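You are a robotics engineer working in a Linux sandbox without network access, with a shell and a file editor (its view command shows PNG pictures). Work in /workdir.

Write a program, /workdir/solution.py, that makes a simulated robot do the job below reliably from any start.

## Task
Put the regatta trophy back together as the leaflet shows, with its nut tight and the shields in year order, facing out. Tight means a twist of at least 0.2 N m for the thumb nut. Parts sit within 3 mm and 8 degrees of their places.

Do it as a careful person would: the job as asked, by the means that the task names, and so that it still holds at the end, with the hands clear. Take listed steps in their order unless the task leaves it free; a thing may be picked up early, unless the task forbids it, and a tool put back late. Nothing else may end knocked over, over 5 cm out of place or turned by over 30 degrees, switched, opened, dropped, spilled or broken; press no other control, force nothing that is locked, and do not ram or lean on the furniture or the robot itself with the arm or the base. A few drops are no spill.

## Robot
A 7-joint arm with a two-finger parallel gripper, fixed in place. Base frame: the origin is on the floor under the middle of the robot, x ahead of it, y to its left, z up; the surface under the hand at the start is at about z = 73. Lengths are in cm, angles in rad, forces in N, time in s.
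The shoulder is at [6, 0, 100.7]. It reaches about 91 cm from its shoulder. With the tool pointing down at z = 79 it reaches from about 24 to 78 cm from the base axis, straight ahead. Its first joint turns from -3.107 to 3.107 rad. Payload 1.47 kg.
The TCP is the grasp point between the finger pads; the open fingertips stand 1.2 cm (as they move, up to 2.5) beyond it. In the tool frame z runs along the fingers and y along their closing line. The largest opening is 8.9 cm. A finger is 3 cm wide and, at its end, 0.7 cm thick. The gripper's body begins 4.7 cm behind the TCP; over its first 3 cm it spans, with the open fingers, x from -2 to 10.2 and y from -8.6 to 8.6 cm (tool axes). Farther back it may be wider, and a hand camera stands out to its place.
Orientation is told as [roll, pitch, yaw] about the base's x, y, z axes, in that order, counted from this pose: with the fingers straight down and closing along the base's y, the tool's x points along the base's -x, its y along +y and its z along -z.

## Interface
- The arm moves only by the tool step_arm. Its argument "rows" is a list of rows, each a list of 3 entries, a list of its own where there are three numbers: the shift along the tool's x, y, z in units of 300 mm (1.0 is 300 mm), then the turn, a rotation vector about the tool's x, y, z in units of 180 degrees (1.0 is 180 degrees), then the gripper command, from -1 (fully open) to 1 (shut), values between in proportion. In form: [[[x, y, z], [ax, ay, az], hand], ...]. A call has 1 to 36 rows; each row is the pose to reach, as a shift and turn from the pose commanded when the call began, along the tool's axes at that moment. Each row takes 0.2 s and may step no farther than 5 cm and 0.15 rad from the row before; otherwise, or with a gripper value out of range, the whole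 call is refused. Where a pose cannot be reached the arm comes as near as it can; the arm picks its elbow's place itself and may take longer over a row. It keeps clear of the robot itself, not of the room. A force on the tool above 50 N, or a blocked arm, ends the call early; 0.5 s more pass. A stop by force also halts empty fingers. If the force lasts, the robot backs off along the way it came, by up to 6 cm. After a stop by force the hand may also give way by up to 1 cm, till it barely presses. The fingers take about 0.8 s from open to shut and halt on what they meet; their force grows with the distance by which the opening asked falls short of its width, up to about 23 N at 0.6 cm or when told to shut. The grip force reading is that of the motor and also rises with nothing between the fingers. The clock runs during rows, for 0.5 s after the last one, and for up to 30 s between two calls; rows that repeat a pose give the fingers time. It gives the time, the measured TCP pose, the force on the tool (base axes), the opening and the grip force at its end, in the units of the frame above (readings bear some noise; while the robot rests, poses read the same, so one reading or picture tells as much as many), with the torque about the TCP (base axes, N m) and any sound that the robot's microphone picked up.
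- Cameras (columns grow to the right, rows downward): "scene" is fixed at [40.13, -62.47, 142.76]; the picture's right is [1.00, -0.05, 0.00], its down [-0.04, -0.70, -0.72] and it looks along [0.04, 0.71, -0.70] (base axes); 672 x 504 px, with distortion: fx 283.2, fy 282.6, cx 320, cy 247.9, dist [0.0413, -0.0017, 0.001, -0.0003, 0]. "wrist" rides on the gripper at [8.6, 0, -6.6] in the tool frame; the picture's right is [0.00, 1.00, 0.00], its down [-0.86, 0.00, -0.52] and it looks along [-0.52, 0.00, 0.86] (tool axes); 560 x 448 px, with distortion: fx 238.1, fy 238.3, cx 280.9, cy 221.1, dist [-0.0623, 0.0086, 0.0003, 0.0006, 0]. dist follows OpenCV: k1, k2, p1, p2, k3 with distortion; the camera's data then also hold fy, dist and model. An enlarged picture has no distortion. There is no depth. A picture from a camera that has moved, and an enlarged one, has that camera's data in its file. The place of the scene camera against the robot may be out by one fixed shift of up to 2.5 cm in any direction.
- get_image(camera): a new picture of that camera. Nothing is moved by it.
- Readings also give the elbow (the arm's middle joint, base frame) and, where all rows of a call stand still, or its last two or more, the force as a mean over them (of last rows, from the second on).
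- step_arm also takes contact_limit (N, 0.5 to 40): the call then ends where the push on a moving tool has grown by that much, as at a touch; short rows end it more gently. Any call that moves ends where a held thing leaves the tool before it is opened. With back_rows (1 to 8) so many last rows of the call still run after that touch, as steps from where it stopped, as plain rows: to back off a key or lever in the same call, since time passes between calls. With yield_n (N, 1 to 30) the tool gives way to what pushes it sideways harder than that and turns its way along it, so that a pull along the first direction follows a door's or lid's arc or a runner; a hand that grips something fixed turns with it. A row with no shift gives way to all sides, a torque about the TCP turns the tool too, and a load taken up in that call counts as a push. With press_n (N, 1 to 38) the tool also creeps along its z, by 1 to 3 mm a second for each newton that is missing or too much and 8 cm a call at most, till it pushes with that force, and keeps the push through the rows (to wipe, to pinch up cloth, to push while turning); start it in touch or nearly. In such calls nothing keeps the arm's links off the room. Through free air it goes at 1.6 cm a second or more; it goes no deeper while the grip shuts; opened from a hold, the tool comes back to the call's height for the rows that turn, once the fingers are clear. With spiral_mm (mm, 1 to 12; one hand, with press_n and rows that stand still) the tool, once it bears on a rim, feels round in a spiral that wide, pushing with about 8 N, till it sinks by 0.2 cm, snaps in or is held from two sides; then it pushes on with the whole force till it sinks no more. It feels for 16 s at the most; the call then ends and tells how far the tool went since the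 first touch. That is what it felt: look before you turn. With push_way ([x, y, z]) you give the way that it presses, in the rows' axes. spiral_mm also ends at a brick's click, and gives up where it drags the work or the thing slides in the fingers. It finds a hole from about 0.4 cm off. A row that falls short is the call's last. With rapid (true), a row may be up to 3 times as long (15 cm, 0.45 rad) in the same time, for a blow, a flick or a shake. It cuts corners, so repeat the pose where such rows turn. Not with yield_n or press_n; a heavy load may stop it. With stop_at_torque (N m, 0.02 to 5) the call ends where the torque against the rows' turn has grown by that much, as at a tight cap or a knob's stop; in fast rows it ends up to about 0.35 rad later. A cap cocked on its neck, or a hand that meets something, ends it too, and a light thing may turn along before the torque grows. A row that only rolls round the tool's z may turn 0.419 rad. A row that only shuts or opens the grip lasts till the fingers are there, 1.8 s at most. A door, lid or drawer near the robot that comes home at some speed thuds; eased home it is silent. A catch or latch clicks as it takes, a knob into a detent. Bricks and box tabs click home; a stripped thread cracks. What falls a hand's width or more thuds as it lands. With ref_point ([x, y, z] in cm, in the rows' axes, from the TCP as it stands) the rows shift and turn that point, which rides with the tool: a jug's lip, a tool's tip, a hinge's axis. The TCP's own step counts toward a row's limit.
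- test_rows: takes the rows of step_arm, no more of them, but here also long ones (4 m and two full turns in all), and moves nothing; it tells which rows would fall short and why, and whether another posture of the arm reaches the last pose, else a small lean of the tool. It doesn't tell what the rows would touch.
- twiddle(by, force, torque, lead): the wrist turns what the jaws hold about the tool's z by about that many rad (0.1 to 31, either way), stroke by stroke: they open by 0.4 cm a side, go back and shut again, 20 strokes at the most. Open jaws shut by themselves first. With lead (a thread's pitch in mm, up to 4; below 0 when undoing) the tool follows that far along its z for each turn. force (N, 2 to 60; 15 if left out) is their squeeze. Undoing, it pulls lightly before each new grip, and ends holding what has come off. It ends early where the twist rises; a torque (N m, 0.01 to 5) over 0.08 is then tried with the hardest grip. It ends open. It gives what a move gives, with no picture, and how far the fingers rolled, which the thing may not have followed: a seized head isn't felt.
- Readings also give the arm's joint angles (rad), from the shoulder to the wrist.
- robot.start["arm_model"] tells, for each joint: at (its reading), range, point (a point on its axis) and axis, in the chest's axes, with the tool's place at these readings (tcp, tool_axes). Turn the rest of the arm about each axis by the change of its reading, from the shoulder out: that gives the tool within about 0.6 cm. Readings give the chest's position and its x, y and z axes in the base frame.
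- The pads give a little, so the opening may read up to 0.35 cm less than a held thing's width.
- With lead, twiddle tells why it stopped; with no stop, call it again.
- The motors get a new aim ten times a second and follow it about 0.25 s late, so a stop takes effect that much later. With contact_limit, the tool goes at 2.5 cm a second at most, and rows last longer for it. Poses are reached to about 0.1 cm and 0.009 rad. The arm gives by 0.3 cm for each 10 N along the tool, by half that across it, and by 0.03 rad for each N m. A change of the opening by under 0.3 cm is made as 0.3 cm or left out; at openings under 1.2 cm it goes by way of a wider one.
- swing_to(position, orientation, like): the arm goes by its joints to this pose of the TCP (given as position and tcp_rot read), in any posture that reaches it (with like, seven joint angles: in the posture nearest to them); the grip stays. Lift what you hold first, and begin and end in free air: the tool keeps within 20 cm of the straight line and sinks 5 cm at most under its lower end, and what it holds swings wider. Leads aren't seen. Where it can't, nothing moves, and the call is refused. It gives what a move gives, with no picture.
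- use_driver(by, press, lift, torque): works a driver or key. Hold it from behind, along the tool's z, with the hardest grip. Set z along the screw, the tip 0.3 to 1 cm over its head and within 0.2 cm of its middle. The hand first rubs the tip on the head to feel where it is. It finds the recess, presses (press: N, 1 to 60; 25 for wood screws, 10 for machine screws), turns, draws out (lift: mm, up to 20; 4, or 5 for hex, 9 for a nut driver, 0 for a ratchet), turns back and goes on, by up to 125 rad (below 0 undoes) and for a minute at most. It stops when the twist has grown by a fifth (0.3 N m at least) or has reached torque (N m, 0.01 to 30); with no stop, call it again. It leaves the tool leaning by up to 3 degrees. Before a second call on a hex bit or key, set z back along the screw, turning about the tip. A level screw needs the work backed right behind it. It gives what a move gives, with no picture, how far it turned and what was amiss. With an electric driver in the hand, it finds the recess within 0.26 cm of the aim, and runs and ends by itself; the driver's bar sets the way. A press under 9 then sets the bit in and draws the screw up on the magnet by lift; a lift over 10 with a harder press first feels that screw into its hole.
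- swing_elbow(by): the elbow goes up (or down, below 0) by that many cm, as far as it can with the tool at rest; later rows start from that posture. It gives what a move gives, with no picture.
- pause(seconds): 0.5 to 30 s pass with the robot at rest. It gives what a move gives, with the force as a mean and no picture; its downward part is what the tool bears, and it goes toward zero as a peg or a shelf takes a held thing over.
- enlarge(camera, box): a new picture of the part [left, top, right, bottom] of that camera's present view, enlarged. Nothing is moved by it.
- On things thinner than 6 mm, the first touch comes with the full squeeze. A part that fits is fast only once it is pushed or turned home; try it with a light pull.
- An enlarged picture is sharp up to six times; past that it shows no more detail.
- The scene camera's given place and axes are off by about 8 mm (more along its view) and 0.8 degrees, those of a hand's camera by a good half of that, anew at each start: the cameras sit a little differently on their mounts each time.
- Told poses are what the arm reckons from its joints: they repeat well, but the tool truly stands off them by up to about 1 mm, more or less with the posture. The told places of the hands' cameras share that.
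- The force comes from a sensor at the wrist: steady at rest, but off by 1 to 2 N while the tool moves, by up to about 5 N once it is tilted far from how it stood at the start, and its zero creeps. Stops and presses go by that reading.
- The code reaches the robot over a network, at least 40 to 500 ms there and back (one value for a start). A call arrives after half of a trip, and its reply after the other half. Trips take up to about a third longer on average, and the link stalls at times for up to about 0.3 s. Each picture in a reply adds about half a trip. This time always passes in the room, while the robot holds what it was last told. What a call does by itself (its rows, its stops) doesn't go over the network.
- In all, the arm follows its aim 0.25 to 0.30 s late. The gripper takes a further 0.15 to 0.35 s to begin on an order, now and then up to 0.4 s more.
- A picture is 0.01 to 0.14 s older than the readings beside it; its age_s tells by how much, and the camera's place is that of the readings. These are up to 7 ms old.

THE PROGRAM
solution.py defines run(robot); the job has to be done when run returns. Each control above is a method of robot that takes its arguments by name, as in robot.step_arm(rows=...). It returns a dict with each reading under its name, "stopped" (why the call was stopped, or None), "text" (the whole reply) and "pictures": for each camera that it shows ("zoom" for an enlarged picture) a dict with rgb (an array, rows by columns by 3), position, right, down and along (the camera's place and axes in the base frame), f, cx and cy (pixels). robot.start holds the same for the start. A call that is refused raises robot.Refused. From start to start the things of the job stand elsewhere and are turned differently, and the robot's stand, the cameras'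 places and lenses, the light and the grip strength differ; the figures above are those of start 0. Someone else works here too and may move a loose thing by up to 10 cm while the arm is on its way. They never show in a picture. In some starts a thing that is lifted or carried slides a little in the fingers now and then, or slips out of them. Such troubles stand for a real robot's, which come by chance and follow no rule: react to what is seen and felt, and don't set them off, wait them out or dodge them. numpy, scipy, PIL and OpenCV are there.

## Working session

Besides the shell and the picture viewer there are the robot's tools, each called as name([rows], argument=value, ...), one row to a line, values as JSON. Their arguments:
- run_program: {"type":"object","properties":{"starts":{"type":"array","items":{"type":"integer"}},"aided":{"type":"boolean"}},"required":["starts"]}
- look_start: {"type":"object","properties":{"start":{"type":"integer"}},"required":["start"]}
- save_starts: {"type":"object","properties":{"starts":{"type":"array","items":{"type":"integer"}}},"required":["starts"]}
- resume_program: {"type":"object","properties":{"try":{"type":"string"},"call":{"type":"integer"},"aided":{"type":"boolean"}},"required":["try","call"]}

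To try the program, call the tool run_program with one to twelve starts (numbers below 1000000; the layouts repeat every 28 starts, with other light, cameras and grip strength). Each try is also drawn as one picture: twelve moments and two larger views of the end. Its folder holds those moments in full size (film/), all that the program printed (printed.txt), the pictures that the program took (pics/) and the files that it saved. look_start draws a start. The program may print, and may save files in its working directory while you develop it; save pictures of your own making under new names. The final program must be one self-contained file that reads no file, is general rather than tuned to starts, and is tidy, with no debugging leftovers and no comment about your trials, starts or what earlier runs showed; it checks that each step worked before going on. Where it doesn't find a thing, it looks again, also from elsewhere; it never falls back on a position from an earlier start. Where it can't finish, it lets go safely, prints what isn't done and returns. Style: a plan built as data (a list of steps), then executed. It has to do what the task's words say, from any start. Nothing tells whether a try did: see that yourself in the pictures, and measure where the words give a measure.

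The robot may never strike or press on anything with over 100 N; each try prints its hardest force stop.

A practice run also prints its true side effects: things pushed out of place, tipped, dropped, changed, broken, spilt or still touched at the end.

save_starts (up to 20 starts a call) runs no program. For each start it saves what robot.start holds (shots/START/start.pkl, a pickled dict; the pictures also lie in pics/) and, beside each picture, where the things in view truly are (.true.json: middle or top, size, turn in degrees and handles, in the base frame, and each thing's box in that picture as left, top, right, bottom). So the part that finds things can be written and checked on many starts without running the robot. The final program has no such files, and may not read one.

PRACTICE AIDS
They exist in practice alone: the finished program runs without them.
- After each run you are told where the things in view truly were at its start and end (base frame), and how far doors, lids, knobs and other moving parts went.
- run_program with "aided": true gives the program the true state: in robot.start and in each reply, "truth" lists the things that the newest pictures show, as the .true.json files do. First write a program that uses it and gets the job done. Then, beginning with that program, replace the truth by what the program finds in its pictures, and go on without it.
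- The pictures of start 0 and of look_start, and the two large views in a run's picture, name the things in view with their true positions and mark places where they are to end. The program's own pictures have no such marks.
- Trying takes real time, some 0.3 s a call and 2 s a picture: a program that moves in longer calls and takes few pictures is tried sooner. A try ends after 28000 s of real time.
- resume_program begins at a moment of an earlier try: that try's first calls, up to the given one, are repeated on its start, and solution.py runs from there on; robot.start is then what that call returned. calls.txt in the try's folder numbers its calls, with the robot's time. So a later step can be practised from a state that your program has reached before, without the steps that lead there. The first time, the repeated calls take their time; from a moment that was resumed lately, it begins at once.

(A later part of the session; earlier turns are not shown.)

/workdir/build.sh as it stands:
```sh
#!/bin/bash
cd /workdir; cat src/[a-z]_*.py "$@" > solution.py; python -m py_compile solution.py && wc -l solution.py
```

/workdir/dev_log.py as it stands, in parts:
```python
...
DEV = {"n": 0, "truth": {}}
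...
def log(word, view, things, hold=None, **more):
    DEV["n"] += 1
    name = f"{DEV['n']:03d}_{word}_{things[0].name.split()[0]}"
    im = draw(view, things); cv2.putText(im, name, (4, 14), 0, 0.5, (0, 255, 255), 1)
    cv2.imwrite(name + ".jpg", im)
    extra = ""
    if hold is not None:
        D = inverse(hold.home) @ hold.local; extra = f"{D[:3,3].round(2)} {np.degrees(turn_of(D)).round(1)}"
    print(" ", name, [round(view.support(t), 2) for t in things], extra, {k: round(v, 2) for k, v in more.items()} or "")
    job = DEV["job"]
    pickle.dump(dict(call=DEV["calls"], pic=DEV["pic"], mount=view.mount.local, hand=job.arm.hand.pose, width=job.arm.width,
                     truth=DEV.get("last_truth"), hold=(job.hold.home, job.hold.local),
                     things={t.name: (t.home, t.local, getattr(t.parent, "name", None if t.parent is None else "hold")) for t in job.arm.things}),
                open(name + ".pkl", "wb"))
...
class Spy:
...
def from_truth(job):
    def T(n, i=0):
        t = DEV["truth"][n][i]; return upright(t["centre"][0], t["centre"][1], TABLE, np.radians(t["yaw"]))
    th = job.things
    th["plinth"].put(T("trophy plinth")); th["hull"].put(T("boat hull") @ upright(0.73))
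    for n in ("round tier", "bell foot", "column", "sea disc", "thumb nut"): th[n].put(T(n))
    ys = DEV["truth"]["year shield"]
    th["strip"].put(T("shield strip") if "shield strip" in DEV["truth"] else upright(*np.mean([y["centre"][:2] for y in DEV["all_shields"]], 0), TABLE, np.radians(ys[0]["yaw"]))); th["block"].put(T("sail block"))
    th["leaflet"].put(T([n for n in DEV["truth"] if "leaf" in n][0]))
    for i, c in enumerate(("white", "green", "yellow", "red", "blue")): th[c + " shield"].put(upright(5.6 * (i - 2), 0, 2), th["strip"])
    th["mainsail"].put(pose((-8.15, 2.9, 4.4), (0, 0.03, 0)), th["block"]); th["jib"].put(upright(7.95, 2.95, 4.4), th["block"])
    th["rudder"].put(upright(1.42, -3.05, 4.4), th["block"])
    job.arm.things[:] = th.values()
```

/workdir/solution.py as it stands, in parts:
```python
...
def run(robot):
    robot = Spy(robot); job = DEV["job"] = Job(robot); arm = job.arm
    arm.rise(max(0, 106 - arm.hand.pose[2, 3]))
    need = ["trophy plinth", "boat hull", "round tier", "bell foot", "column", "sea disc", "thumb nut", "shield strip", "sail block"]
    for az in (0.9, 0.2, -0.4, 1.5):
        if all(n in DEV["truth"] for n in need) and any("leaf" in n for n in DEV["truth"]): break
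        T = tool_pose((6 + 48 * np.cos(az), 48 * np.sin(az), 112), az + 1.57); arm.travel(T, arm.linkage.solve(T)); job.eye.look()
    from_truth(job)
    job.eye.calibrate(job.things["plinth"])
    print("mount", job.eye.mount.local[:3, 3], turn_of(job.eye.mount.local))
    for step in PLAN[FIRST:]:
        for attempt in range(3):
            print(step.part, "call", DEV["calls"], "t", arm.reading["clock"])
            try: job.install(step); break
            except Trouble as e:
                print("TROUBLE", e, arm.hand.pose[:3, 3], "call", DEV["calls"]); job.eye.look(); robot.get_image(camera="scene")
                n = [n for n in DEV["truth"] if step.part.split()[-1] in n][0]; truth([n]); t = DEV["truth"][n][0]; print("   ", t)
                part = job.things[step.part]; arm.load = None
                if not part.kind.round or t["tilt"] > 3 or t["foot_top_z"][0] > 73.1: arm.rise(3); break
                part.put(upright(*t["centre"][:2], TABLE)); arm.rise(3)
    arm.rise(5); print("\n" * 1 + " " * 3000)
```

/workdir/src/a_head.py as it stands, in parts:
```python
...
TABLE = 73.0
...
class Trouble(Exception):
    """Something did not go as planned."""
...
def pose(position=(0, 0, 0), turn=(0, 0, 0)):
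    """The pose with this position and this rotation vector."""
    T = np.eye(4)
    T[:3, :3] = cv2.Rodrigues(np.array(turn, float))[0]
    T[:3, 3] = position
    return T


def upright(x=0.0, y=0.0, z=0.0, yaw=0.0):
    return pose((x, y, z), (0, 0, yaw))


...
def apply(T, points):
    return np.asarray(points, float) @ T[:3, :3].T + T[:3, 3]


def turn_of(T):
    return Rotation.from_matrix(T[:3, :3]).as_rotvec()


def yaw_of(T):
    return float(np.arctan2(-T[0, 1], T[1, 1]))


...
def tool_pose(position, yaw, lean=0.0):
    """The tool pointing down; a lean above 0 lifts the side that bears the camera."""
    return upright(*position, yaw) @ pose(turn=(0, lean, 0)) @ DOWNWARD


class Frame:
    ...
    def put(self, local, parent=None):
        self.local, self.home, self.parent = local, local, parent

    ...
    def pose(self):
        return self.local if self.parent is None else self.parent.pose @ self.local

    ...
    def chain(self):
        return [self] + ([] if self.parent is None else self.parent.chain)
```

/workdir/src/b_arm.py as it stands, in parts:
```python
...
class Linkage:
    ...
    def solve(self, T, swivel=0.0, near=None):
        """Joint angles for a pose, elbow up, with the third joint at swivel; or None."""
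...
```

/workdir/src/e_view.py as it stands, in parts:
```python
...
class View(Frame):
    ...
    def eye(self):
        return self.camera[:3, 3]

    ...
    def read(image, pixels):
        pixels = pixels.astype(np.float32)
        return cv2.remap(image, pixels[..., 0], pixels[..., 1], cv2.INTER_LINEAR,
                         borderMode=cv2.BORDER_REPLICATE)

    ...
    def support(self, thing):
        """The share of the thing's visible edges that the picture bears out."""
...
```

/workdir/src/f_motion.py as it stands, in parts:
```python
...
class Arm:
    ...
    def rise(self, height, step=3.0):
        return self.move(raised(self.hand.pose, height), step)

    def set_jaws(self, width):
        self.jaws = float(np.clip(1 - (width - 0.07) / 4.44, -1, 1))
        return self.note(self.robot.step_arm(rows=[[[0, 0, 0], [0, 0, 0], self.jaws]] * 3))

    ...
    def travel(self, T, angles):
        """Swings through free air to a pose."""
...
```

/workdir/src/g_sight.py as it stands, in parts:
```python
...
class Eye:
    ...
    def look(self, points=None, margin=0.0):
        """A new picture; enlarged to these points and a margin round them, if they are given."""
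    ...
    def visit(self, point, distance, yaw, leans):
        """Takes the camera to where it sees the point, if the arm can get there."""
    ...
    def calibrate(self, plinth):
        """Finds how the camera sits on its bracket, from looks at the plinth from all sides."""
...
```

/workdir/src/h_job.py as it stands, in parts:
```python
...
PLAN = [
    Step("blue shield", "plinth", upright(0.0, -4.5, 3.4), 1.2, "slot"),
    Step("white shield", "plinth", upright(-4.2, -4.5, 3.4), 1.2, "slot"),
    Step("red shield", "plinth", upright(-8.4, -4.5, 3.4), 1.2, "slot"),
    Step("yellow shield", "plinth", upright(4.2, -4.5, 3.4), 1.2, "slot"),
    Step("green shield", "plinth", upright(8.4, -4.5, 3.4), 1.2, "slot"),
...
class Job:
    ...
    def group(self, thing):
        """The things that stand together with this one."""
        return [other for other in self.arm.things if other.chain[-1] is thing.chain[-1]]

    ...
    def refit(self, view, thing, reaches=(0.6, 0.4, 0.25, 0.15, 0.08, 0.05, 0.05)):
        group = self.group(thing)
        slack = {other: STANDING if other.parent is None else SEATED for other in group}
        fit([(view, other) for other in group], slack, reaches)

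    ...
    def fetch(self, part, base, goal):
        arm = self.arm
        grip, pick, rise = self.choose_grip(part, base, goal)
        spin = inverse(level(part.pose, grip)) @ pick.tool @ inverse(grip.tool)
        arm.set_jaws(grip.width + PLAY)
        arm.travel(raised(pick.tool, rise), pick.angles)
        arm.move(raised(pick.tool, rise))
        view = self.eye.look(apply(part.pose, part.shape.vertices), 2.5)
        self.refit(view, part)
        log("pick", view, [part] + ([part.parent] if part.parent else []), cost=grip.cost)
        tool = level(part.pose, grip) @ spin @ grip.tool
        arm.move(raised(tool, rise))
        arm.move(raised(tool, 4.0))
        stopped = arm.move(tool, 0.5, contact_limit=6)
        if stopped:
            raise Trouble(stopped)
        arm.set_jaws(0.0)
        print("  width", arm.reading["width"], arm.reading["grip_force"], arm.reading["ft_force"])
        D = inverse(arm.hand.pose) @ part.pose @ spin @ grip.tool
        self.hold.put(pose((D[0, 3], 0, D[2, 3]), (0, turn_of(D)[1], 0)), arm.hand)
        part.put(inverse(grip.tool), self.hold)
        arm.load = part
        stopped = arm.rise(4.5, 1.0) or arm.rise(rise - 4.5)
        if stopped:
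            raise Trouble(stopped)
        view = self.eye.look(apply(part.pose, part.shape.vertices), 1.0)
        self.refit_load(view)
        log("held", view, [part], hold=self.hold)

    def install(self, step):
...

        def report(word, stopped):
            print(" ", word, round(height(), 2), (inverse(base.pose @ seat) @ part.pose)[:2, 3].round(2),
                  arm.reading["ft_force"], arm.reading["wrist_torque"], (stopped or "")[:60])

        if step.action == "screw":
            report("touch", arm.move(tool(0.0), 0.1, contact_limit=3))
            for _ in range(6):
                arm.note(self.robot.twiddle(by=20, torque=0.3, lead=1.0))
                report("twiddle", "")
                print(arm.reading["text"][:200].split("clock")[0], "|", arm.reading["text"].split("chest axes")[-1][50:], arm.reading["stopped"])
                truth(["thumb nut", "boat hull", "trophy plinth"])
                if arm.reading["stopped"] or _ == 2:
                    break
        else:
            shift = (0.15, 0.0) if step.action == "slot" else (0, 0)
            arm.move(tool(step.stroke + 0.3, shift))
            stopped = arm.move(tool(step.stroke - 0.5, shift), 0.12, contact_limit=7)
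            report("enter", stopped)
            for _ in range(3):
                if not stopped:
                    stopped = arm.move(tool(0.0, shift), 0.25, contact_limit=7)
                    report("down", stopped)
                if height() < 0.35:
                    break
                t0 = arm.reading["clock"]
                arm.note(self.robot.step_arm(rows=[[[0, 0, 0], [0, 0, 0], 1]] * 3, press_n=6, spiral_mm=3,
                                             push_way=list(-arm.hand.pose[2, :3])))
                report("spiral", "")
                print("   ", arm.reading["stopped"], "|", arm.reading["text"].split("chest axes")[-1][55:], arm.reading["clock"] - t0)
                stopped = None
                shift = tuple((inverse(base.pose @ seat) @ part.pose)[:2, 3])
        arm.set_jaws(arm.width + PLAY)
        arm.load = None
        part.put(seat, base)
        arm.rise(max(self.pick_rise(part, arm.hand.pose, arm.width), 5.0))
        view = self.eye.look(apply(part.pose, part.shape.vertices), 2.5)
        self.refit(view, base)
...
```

```bash
cd /workdir; grep -v "^ *$" runs/013_start23/printed.txt | cut -c1-260 | grep -v "_pick_\|_base_\|width"; for s in 2 3; do echo == $s; grep -v "^ *$" runs/013_start$s/printed.txt | cut -c1-200 | grep  "SLIDE\|TROUB\|MOVED\|spiral\|call\|enter\|down"; done
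```

```text
mount [-0.331  0.085  0.252] [-0.002 -0.003 -0.002]
yellow shield call 37 t 49.1
  002_held_yellow [0.8] [-0.07  0.07 -0.01] [-0.4 -0.9 -0.5] 
  004_near_plinth [0.81, 0.85] [-0.01  0.02 -0.02] [ 0.3 -0.8 -0.5] 
  enter 1.2 [0.17 0.03] [-0.4, 0.0, -0.2] [0.0, -0.02, 0.0] stopped in row 7: the force on the tool changed by as much a
  spiral 0.01 [-0.09 -0.11] [0.1, 0.3, 0.0] [0.02, -0.03, 0.02] 
    stopped in row 3: it sank and bears again, or is held from two sides; the commanded pose is now the measured one | topped in row 3: it sank and bears again, or is held from two sides; the commanded pose is now the measured one 8.300000000000011
  down 0.01 [-0.09 -0.11] [-0.3, 0.4, -0.2] [0.06, -0.03, 0.02] 
  005_done_plinth [0.88, 0.93] [ 0.01 -0.07 -0.  ] [-0.5  0.1  0.6] 
green shield call 65 t 94.3
  007_held_green [0.82] [-0.04  0.02 -0.07] [-0.3 -0.1 -0.2] 
  009_near_plinth [0.77, 0.87] [-0.06 -0.09 -0.04] [-0.2 -0.6  0.4] 
  enter 1.19 [ 0.17 -0.02] [-0.5, -0.2, 0.4] [0.02, -0.05, 0.01] stopped in row 9: the force on the tool changed by as much a
  spiral -0.02 [-0.11 -0.04] [0.8, 0.0, 0.6] [0.05, -0.02, 0.01] 
    stopped in row 3: it sank and bears again, or is held from two sides; the commanded pose is now the measured one | topped in row 3: it sank and bears again, or is held from two sides; the commanded pose is now the measured one 8.700000000000017
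  down -0.02 [-0.13 -0.04] [-0.1, 0.7, 0.1] [0.08, -0.04, 0.01] 
  010_done_plinth [0.82, 0.73] [ 0.04 -0.1  -0.  ] [-0.4 -0.1  1.1] 
round tier call 93 t 134.9
  012_held_round [0.78] [-0.04 -0.08 -0.04] [-0.1  1.8 -0.5] 
  014_near_plinth [0.74, 0.87] [ 0.18 -0.09 -0.03] [ 0.1 -0.2 -0.1] 
  enter 10.56 [ 0.09 -0.02] [0.0, 0.1, -0.4] [-0.01, 0.03, 0.01] 
  down 0.18 [-0.04 -0.01] [-3.8, 0.2, 6.9] [0.09, 0.21, 0.11] 
  015_done_plinth [0.78, 0.92] [-0.02  0.03  0.05] [ 0.3 -0.2 -0.1] 
bell foot call 122 t 185.0
  017_held_bell [0.92] [ 0.03 -0.01 -0.04] [ 0.  -0.2  0. ] 
  019_near_plinth [0.86, 0.95] [ 0.02 -0.07 -0.06] [ 0.2 -0.1 -0. ] 
  enter 8.85 [-0.   -0.04] [0.0, 0.0, -0.8] [0.0, 0.01, 0.01] 
  down 0.15 [-0.01  0.04] [-1.2, -0.1, 3.4] [0.01, 0.03, 0.0] 
  020_done_plinth [0.85, 0.84] [0.01 0.06 0.06] [ 0.3 -0.9  0. ] 
column call 149 t 227.8
  022_held_column [0.86] [ 0.04 -0.09 -0.09] [0. 0. 0.] 
  024_near_plinth [0.79, 0.87] [ 0.07 -0.07 -0.05] [-0.2  0.1 -0.2] 
  enter 7.21 [0.03 0.01] [-0.1, -0.2, -0.1] [0.03, -0.01, 0.01] 
  down 0.07 [-0.01  0.02] [-0.6, -0.3, 1.8] [0.04, 0.0, 0.0] 
  025_done_plinth [0.9, 0.95] [0.06 0.04 0.  ] [-0.   0.1  0.1] 
sea disc call 176 t 268.3
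  027_held_sea [0.95] [ 0.01 -0.06 -0.01] [-0.2  0.1  0.1] 
  029_near_plinth [0.73, 0.94] [-0.01 -0.06  0.  ] [-0.3  0.1  0. ] 
  enter 4.65 [-0.04 -0.01] [-0.1, -0.3, -0.1] [0.05, -0.01, 0.01] 
  down 0.08 [-0.02  0.01] [0.5, -0.2, 2.2] [0.0, -0.02, 0.0] 
  030_done_plinth [0.83, 0.95] [ 0.05 -0.01  0.03] [-0.2 -0.6 -0.2] 
hull call 202 t 304.1
  032_held_hull [0.82] [-0.02  0.01 -0.06] [-0.2 -0.   0.3] 
  034_near_plinth [0.87, 0.9] [ 0.05 -0.08 -0.05] [ 0.2 -0.1  0.1] 
  enter 3.34 [ 0.03 -0.03] [-0.4, -0.2, -3.4] [0.03, -0.05, 0.01] 
  down 0.11 [-0.02 -0.01] [-0.4, -0.7, -2.2] [0.06, 0.02, 0.01] 
  035_done_plinth [0.85, 0.91] [-0.   -0.02  0.01] [-0.2  0.3 -0.6] 
thumb nut call 228 t 339.9
  037_held_thumb [0.97] [ 0.03 -0.09 -0.08] [ 0.3 -0.2  0. ] 
  039_near_plinth [0.91, 0.96] [-0.07 -0.02 -0.02] [ 0.1 -0.2 -0.1] 
  touch 0.72 [-0.03 -0.01] [-0.3, -0.5, 0.3] [0.03, -0.01, -0.01] stopped in row 11: the force on the tool changed by as much 
  twiddle 0.37 [-0.2 -0.1] [-0.2, -0.2, -0.2] [0.04, -0.02, 0.0] 
 | 0]]
fingers rolled: 17.453
strokes: 7 None
   T thumb nut [52.6, 13.1, 87.2] 173.0 0
   T boat hull [51.8, 13.1, 84.9] 2.0 0
   T trophy plinth [52.6, 12.4, 80.2] 3.0 0
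  twiddle 0.06 [-0.15 -0.09] [0.0, -0.3, -0.2] [0.05, 0.0, 0.0] 
 | 0]]
fingers rolled: 15.533
strokes: 6 None
   T thumb nut [52.6, 13.1, 87.0] 5.0 0
   T boat hull [51.8, 13.1, 84.9] 2.0 0
   T trophy plinth [52.6, 12.4, 80.2] 3.0 0
  twiddle -0.02 [-0.13  0.02] [-0.2, -0.4, -0.1] [0.06, -0.03, 0.0] 
 | 0]]
fingers rolled: 5.48
strokes: 4
stopped: the twist at the wrist rose to the torque asked for the twist at the wrist rose to the torque asked for
   T thumb nut [52.6, 13.1, 86.9] 63.0 0
   T boat hull [51.8, 13.1, 84.9] 2.0 0
   T trophy plinth [52.6, 12.4, 80.2] 3.0 0
  040_done_plinth [0.0, 0.97] [0.03 0.05 0.02] [-0.  -0.  -0.1] 
rudder call 254 t 530.1
  042_held_rudder [0.88] [-0.12  0.05  0.07] [ 0.5 -0.8  0.2] 
  044_near_hull [0.77, 0.89] [-0.08 -0.07 -0.02] [ 0.4 -0.5 -0.7] 
  enter 3.99 [ 0.23 -0.06] [-0.4, -0.6, 0.6] [0.09, -0.01, 0.0] stopped in row 8: the force on the tool changed by as much a
  spiral -0.02 [-0.1   0.05] [-0.1, -0.8, 0.9] [0.08, 0.02, 0.0] 
    stopped in row 3: it sank and bears again, or is held from two sides; the commanded pose is now the measured one | topped in row 3: it sank and bears again, or is held from two sides; the commanded pose is now the measured one 10.899999999999977
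  down -0.02 [-0.11  0.05] [-0.1, -0.9, 0.3] [0.07, 0.01, 0.0] 
  045_done_hull [0.89, 0.78] [0.01 0.04 0.  ] [-0.3 -0.8 -0.2] 
mainsail call 282 t 573.5
  047_held_mainsail [0.7] [ 0.02  0.04 -0.02] [ 0.   0.1 -0.3] 
  049_near_hull [0.94, 0.77] [-0.01 -0.03  0.  ] [-0.4 -0.2 -0.6] 
  enter 2.15 [ 0.17 -0.02] [-0.3, -0.6, 0.6] [0.06, 0.03, 0.0] stopped in row 9: the force on the tool changed by as much a
  spiral 2.15 [ 0.32 -0.26] [2.0, 0.4, 5.4] [0.09, -0.11, -0.02] 
    None | 1.0]] 17.300000000000068
  down 2.17 [ 0.15 -0.35] [0.2, -0.3, 0.4] [0.12, 0.03, -0.01] stopped in row 4: the force on the tool changed by as much a
  spiral -0.01 [-0.29 -0.16] [-0.1, -0.4, 0.5] [0.09, -0.02, 0.0] 
    stopped in row 3: it sank and bears again, or is held from two sides; the commanded pose is now the measured one | topped in row 3: it sank and bears again, or is held from two sides; the commanded pose is now the measured one 6.7999999999999545
  down 0.01 [-0.28 -0.11] [-0.2, -0.4, -0.5] [0.06, 0.05, 0.0] 
  050_done_hull [0.97, 0.8] [0.   0.02 0.  ] [ 1.  -0.6 -0.1] 
jib call 308 t 627.0
  052_held_jib [0.94] [-0.02  0.04 -0.01] [0.2 0.1 0.3] 
  054_near_hull [0.97, 0.94] [ 0.   -0.05  0.02] [ 0.3  0.2 -0.6] 
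  enter 2.11 [0.14 0.02] [-1.0, -0.4, 5.9] [0.12, 0.08, -0.01] 
  down 2.01 [ 0.37 -0.05] [0.1, -0.6, -0.2] [0.11, 0.02, 0.0] stopped in row 4: the force on the tool changed by as much a
  spiral -0.14 [0.19 0.07] [0.7, -0.7, 0.6] [0.12, -0.02, -0.01] 
    stopped in row 3: it sank and bears again, or is held from two sides; the commanded pose is now the measured one | topped in row 3: it sank and bears again, or is held from two sides; the commanded pose is now the measured one 5.300000000000068
  down -0.13 [0.12 0.11] [-1.7, -1.3, -1.5] [0.04, -0.06, 0.05] 
  055_done_hull [0.99, 0.97] [-0.02  0.03  0.  ] [ 0.4 -0.6  0.2] 
== 2
yellow shield call 35 t 54.8
  enter 0.7 [0.15 0.06] [0.1, -0.1, -0.3] [0.04, 0.04, 0.0] 
  down -0.02 [0.16 0.04] [0.1, 0.0, -0.2] [0.05, 0.0, 0.0] 
green shield call 61 t 95.7
  enter 0.81 [0.12 0.01] [-1.6, 1.9, 1.1] [0.08, 0.06, 0.01] 
  down 0.04 [0.12 0.05] [-1.3, 2.3, 1.5] [0.14, 0.03, 0.02] 
round tier call 86 t 131.8
  enter 10.65 [0.04 0.02] [-1.1, 2.0, 0.1] [-0.28, -0.1, -0.08] 
  down 0.2 [0.04 0.06] [-2.1, 1.0, 4.8] [-0.45, 0.03, -0.05] 
bell foot call 113 t 183.4
  enter 8.77 [-0.01  0.02] [-1.3, 2.2, -0.2] [-0.3, -0.12, -0.1] 
  down 0.22 [-0.02  0.06] [-1.9, 1.3, 4.2] [-0.38, -0.03, -0.07] 
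column call 142 t 240.8
  enter 7.15 [0.05 0.02] [-0.2, 0.0, 0.7] [-0.03, 0.0, -0.01] 
  down 0.11 [-0.04  0.01] [-0.2, -0.8, 0.7] [0.11, -0.03, 0.0] 
sea disc call 169 t 288.9
  enter 4.65 [ 0. -0.] [0.2, -0.8, -0.3] [0.12, 0.02, 0.0] 
  down 0.15 [-0.08 -0.04] [-0.1, -1.4, 2.8] [0.18, 0.08, 0.0] 
hull call 196 t 334.2
  enter 3.35 [ 0.08 -0.08] [0.1, -1.0, -3.4] [0.15, 0.01, 0.0] 
  down 0.13 [-0.02  0.06] [-0.2, -0.7, -1.5] [0.11, -0.04, 0.0] 
thumb nut call 222 t 376.6
rudder call 248 t 575.7
  enter 3.52 [0.16 0.04] [-0.6, 0.0, -0.8] [0.18, -0.06, 0.01] 
  down -0.04 [0.12 0.01] [-0.9, 1.8, 0.5] [0.23, -0.04, 0.01] 
mainsail call 275 t 620.8
  enter 2.21 [0.19 0.09] [-0.8, -0.2, 0.5] [0.01, -0.05, -0.02] stopped in row 8: the force on the tool changed by as much a
  spiral 0.03 [-0.01  0.05] [-1.0, -0.1, 0.3] [0.0, -0.09, -0.02] 
  down 0.02 [-0.04  0.06] [-0.9, -1.0, 0.1] [0.06, -0.1, -0.03] 
jib call 302 t 662.4
  enter 1.76 [ 0.1  -0.03] [-1.6, 0.0, -0.5] [0.27, -0.01, 0.0] 
  down 0.02 [ 0.17 -0.02] [-0.6, -1.0, 1.8] [0.27, 0.02, 0.0] 
== 3
yellow shield call 35 t 53.2
  enter 0.81 [0.04 0.1 ] [0.1, 2.8, 1.2] [0.14, -0.02, -0.03] 
  down 0.17 [0.03 0.09] [-1.1, 4.6, 2.9] [0.14, 0.01, -0.04] 
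green shield call 61 t 93.2
  enter 1.21 [0.11 0.05] [-0.5, -0.1, 0.5] [-0.04, 0.02, -0.01] stopped in row 8: the force on the tool changed by as much a
  spiral -0.01 [-0.15 -0.03] [-0.1, 0.0, 0.4] [-0.02, 0.01, 0.0] 
  down -0.0 [-0.15 -0.05] [-0.1, -0.1, 0.3] [-0.06, -0.01, 0.0] 
round tier call 87 t 134.1
  enter 10.6 [ 0.09 -0.  ] [0.2, 0.0, -0.6] [-0.04, -0.01, -0.02] 
  down 0.18 [-0.04 -0.06] [-1.6, -1.2, 3.7] [-0.18, 0.02, -0.02] 
bell foot call 114 t 181.8
  enter 8.78 [ 0.05 -0.02] [0.1, 0.0, -1.1] [-0.04, -0.03, -0.01] 
  down 0.16 [-0.04 -0.04] [-0.8, -0.6, 3.1] [-0.16, 0.05, -0.02] 
column call 143 t 234.4
  enter 7.18 [0.04 0.03] [-0.1, 0.0, -0.2] [0.0, 0.0, 0.0] 
  down 0.09 [-0.02  0.06] [-0.6, -0.5, 2.4] [-0.01, -0.01, 0.0] 
sea disc call 168 t 274.8
  enter 4.58 [ 0.07 -0.03] [-0.5, -0.1, -0.3] [0.01, -0.06, 0.02] 
  down 0.13 [-0.05  0.02] [-0.5, -0.2, 2.1] [-0.03, -0.02, 0.03] 
hull call 194 t 313.2
  SLIDE? 0.83 [-0.061  0.077 -0.087] [-0.336  0.28  -0.085]
  enter 3.38 [-0.04  0.03] [-0.4, 0.1, -3.5] [-0.02, -0.05, -0.01] 
  down 2.58 [-0.01 -0.01] [-0.8, -0.5, -3.3] [-0.02, -0.03, 0.01] stopped in row 6: the force on the tool changed by as much a
  spiral 0.1 [-0.   -0.09] [-0.1, 0.3, -1.7] [-0.01, -0.07, 0.02] 
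  down 0.09 [-0.01 -0.08] [-0.5, -0.1, -0.5] [0.0, -0.06, 0.01] 
thumb nut call 222 t 357.0
rudder call 250 t 554.1
  enter 3.87 [0.09 0.  ] [-1.7, -0.9, 4.8] [-0.06, 0.01, -0.01] 
  down 3.86 [ 0.14 -0.01] [-0.8, -0.3, 0.4] [0.02, -0.03, 0.0] stopped in row 4: the force on the tool changed by as much a
  spiral -0.12 [-0.13 -0.01] [-0.8, -0.5, 0.2] [0.06, -0.08, 0.01] 
  down -0.06 [-0.16 -0.  ] [0.0, -0.3, -0.5] [0.04, -0.08, 0.0] 
mainsail call 279 t 601.0
  enter 1.7 [ 0.01 -0.05] [-2.0, 1.9, -0.4] [0.36, 0.05, -0.02] 
  down 0.08 [ 0.09 -0.02] [-2.7, 2.2, 0.7] [0.35, 0.14, -0.02] 
jib call 307 t 640.7
  enter 2.12 [0.1  0.03] [-0.8, 0.0, 5.1] [0.08, -0.02, 0.0] 
  down 2.12 [0.1  0.14] [-0.5, -0.2, 0.3] [0.04, -0.07, 0.0] stopped in row 4: the force on the tool changed by as much a
  spiral -0.1 [-0.15  0.08] [-0.8, -0.4, 0.1] [0.05, -0.05, 0.01] 
  down -0.03 [-0.16  0.08] [-1.4, -0.8, -0.6] [0.02, 0.03, 0.0] 
```

```bash
cd /workdir; for s in 23 2 3; do ls -l --time-style=full-iso runs/013_start$s/{solution.py,001*.jpg,011*.jpg,036*.jpg,039*.jpg,040*.jpg,055*.jpg,film.png,printed.txt} | awk '{print $7,$9}'; done; sed -n '95,125p' runs/013_start23/calls.txt | awk '{printf "%s %s; ", $2, $4}'
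```

```text
00:05:58.032921355 runs/013_start23/001_pick_yellow.jpg
00:07:45.090061978 runs/013_start23/011_pick_round.jpg
00:11:27.307309570 runs/013_start23/036_pick_thumb.jpg
00:11:42.292805928 runs/013_start23/039_near_plinth.jpg
00:19:43.107960204 runs/013_start23/040_done_plinth.jpg
00:24:32.430541643 runs/013_start23/055_done_hull.jpg
00:00:00.000000000 runs/013_start23/film.png
00:24:33.629269801 runs/013_start23/printed.txt
00:05:00.236178675 runs/013_start23/solution.py
00:06:01.048626592 runs/013_start2/001_pick_yellow.jpg
00:07:33.052750568 runs/013_start2/011_pick_round.jpg
00:11:45.150740532 runs/013_start2/036_pick_thumb.jpg
00:12:04.070024175 runs/013_start2/039_near_plinth.jpg
00:19:34.579907394 runs/013_start2/040_done_plinth.jpg
00:22:49.955806788 runs/013_start2/055_done_hull.jpg
00:00:00.000000000 runs/013_start2/film.png
00:22:51.679437086 runs/013_start2/printed.txt
00:04:59.935756920 runs/013_start2/solution.py
00:05:59.826876118 runs/013_start3/001_pick_yellow.jpg
00:07:35.137621959 runs/013_start3/011_pick_round.jpg
00:11:37.372738199 runs/013_start3/036_pick_thumb.jpg
00:11:59.414078754 runs/013_start3/039_near_plinth.jpg
00:19:30.936362138 runs/013_start3/040_done_plinth.jpg
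00:22:57.545862147 runs/013_start3/055_done_hull.jpg
00:00:00.000000000 runs/013_start3/film.png
00:22:59.043437397 runs/013_start3/printed.txt
00:04:58.156719078 runs/013_start3/solution.py
141.1 swing_to; 143.9 swing_to; 145.1 swing_to; 146.1 step_arm; 146.2 enlarge; 147.3 step_arm; 148.3 step_arm; 150.9 step_arm; 152.7 step_arm; 154.5 step_arm; 155.5 step_arm; 155.6 enlarge; 157.5 swing_to; 160.3 swing_to; 163.1 swing_to; 164.1 swing_to; 165.1 step_arm; 165.2 enlarge; 166.3 step_arm; 166.4 enlarge; 167.5 step_arm; 168.5 step_arm; 170.7 step_arm; 178.5 step_arm; 180.8 step_arm; 183.2 step_arm; 185.0 step_arm; 185.1 enlarge; 189.1 step_arm; 191.2 swing_to; 192.4 swing_to; 
```

View /workdir/runs/013_start23/film.png

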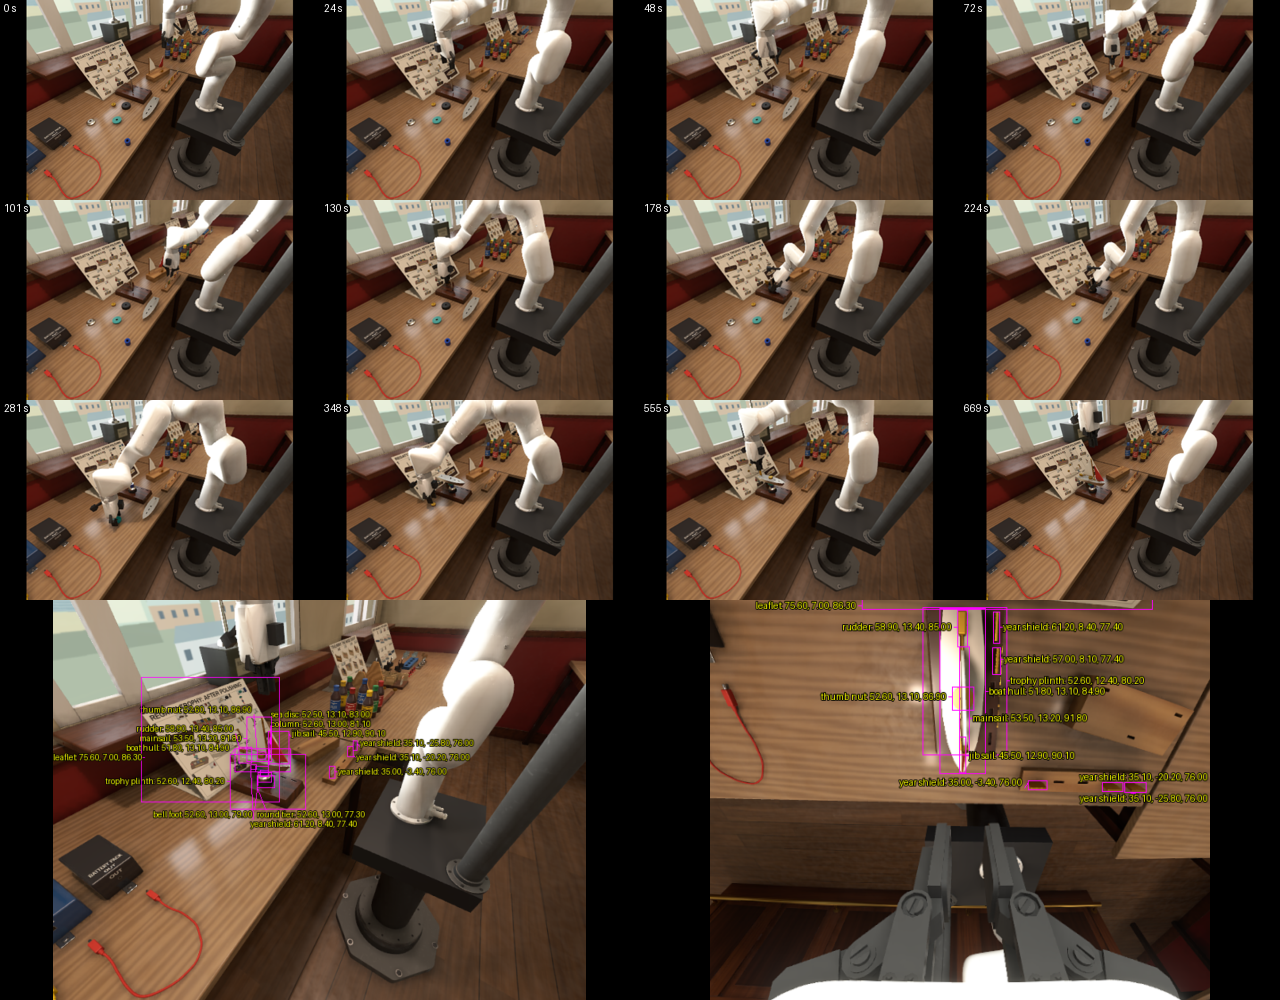

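```bash
cd /workdir; python - <<'E'
s=open('src/h_job.py').read()
s=s.replace('''shift = (0.15, 0.0) if step.action == "slot" else (0, 0)''','''shift = (0, 0)''')
s=s.replace("twiddle(by=20,","twiddle(by=2.5,").replace("or _ == 2:","or _ == 0:")
s=s.replace('''                print("   ", arm.reading["stopped"], "|", arm.reading["text"].split("chest axes")[-1][55:], arm.reading["clock"] - t0)''','''                print("   ", (arm.reading["stopped"] or "")[:50], round(arm.reading["clock"] - t0))''')
s=s.replace('''        log("pick", view, [part] + ([part.parent] if part.parent else []), cost=grip.cost)
''','''        log("pick", view, [part] + ([part.parent] if part.parent else []), cost=float(grip.cost))
        if view.support(part) < 0.5:
            raise Trouble("not seen")
''')
open('src/h_job.py','w').write(s)
s=open('dev_log.py').read()
s=s.replace('''    print(" ", name, [round''','''    t = things[-1] if word in ("near", "done") else things[0]
    c = apply(t.pose, t.shape.middle)
    offs = [np.array(x["centre"]) - c for x in DEV.get("last_truth") or [] if t.name.split()[-1] in x["name"]]
    if offs: extra += f" true-off {min(offs, key=np.linalg.norm).round(1)}"
    print(" ", name, [round''')
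s=s.replace('''    th["strip"].put(T("shield strip") if''','''    if "sail block" not in DEV["truth"]: DEV["truth"]["sail block"] = [dict(centre=list((T("rudder") @ upright(-0.14, 3.05))[:3, 3]), yaw=DEV["truth"]["rudder"][0]["yaw"])]
    th["strip"].put(T("shield strip") if''')
open('dev_log.py','w').write(s)
E
cat > dev_run.py <<'E'
def run(robot):
    robot = Spy(robot); job = DEV["job"] = Job(robot); arm = job.arm
    arm.rise(max(0, 108 - arm.hand.pose[2, 3]))
    for k, az in enumerate(np.radians([115, 80, 45, 10, -25, -60])):
        T = tool_pose((6 + 50 * np.cos(az), 50 * np.sin(az), 113), az + 1.57, -0.25); arm.travel(T, arm.linkage.solve(T)); job.eye.look()
        pickle.dump(dict(pic=DEV["pic"], hand=arm.hand.pose, width=arm.width, truth=DEV["last_truth"]), open(f"sweep{k}.pkl", "wb"))
    from_truth(job)
    pickle.dump({n: t.pose for n, t in job.things.items()}, open("true.pkl", "wb"))
    job.eye.calibrate(job.things["plinth"])
    print("mount", job.eye.mount.local[:3, 3], turn_of(job.eye.mount.local))
    strip = job.things["strip"]
    for side in (1, -1):
        if job.eye.visit(apply(strip.pose, (0, 0, 3.5)), 26, yaw_of(strip.pose) + side * 1.57, (-0.2, 0, 0.2)):
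            view = job.eye.look(apply(strip.pose, strip.shape.vertices), 1.0); job.refit(view, strip); log("faces", view, job.group(strip))
    for step in PLAN:
        for attempt in range(3):
            print(step.part, "call", DEV["calls"], "t", arm.reading["clock"])
            try: job.install(step); break
            except Trouble as e:
                print("TROUBLE", e, arm.hand.pose[:3, 3], "call", DEV["calls"], "t", arm.reading["clock"], arm.reading["text"].split("chest axes")[-1][50:])
                part = job.things[step.part]; c = apply(part.pose, part.shape.middle); print("   was at", c)
                held = arm.load is not None
                arm.set_jaws(6); arm.load = None; part.put(part.pose) if held else None; arm.rise(5)
                robot.get_image(camera="scene"); job.eye.look()
                ts = [t for n in DEV["truth"] if step.part.split()[-1] in n for t in DEV["truth"][n]]
                t = min(ts, key=lambda t: np.hypot(*(t["centre"] - c)[:2])); print("   now", {k: t[k] for k in ("centre", "yaw", "tilt", "foot_top_z")})
                if not held:
                    root = part.chain[-1]; n = [n for n in DEV["truth"] if root.name.split()[-1] in n][0]; t = DEV["truth"][n][0]
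                    root.put(upright(*t["centre"][:2], TABLE, np.radians(t["yaw"])) @ upright(0.73 * (root.name == "hull"))); continue
                if not (part.kind.round or part.name == "hull") or t["tilt"] > 3 or t["foot_top_z"][0] > 73.1: arm.things.remove(part); break
                part.put(upright(*t["centre"][:2], TABLE, np.radians(t["yaw"])) @ upright(0.73 * (part.name == "hull")))
    arm.rise(5); print("\n" * 1 + " " * 3000)
E
./build.sh dev_log.py dev_run.py
```

```text
1008 solution.py
```

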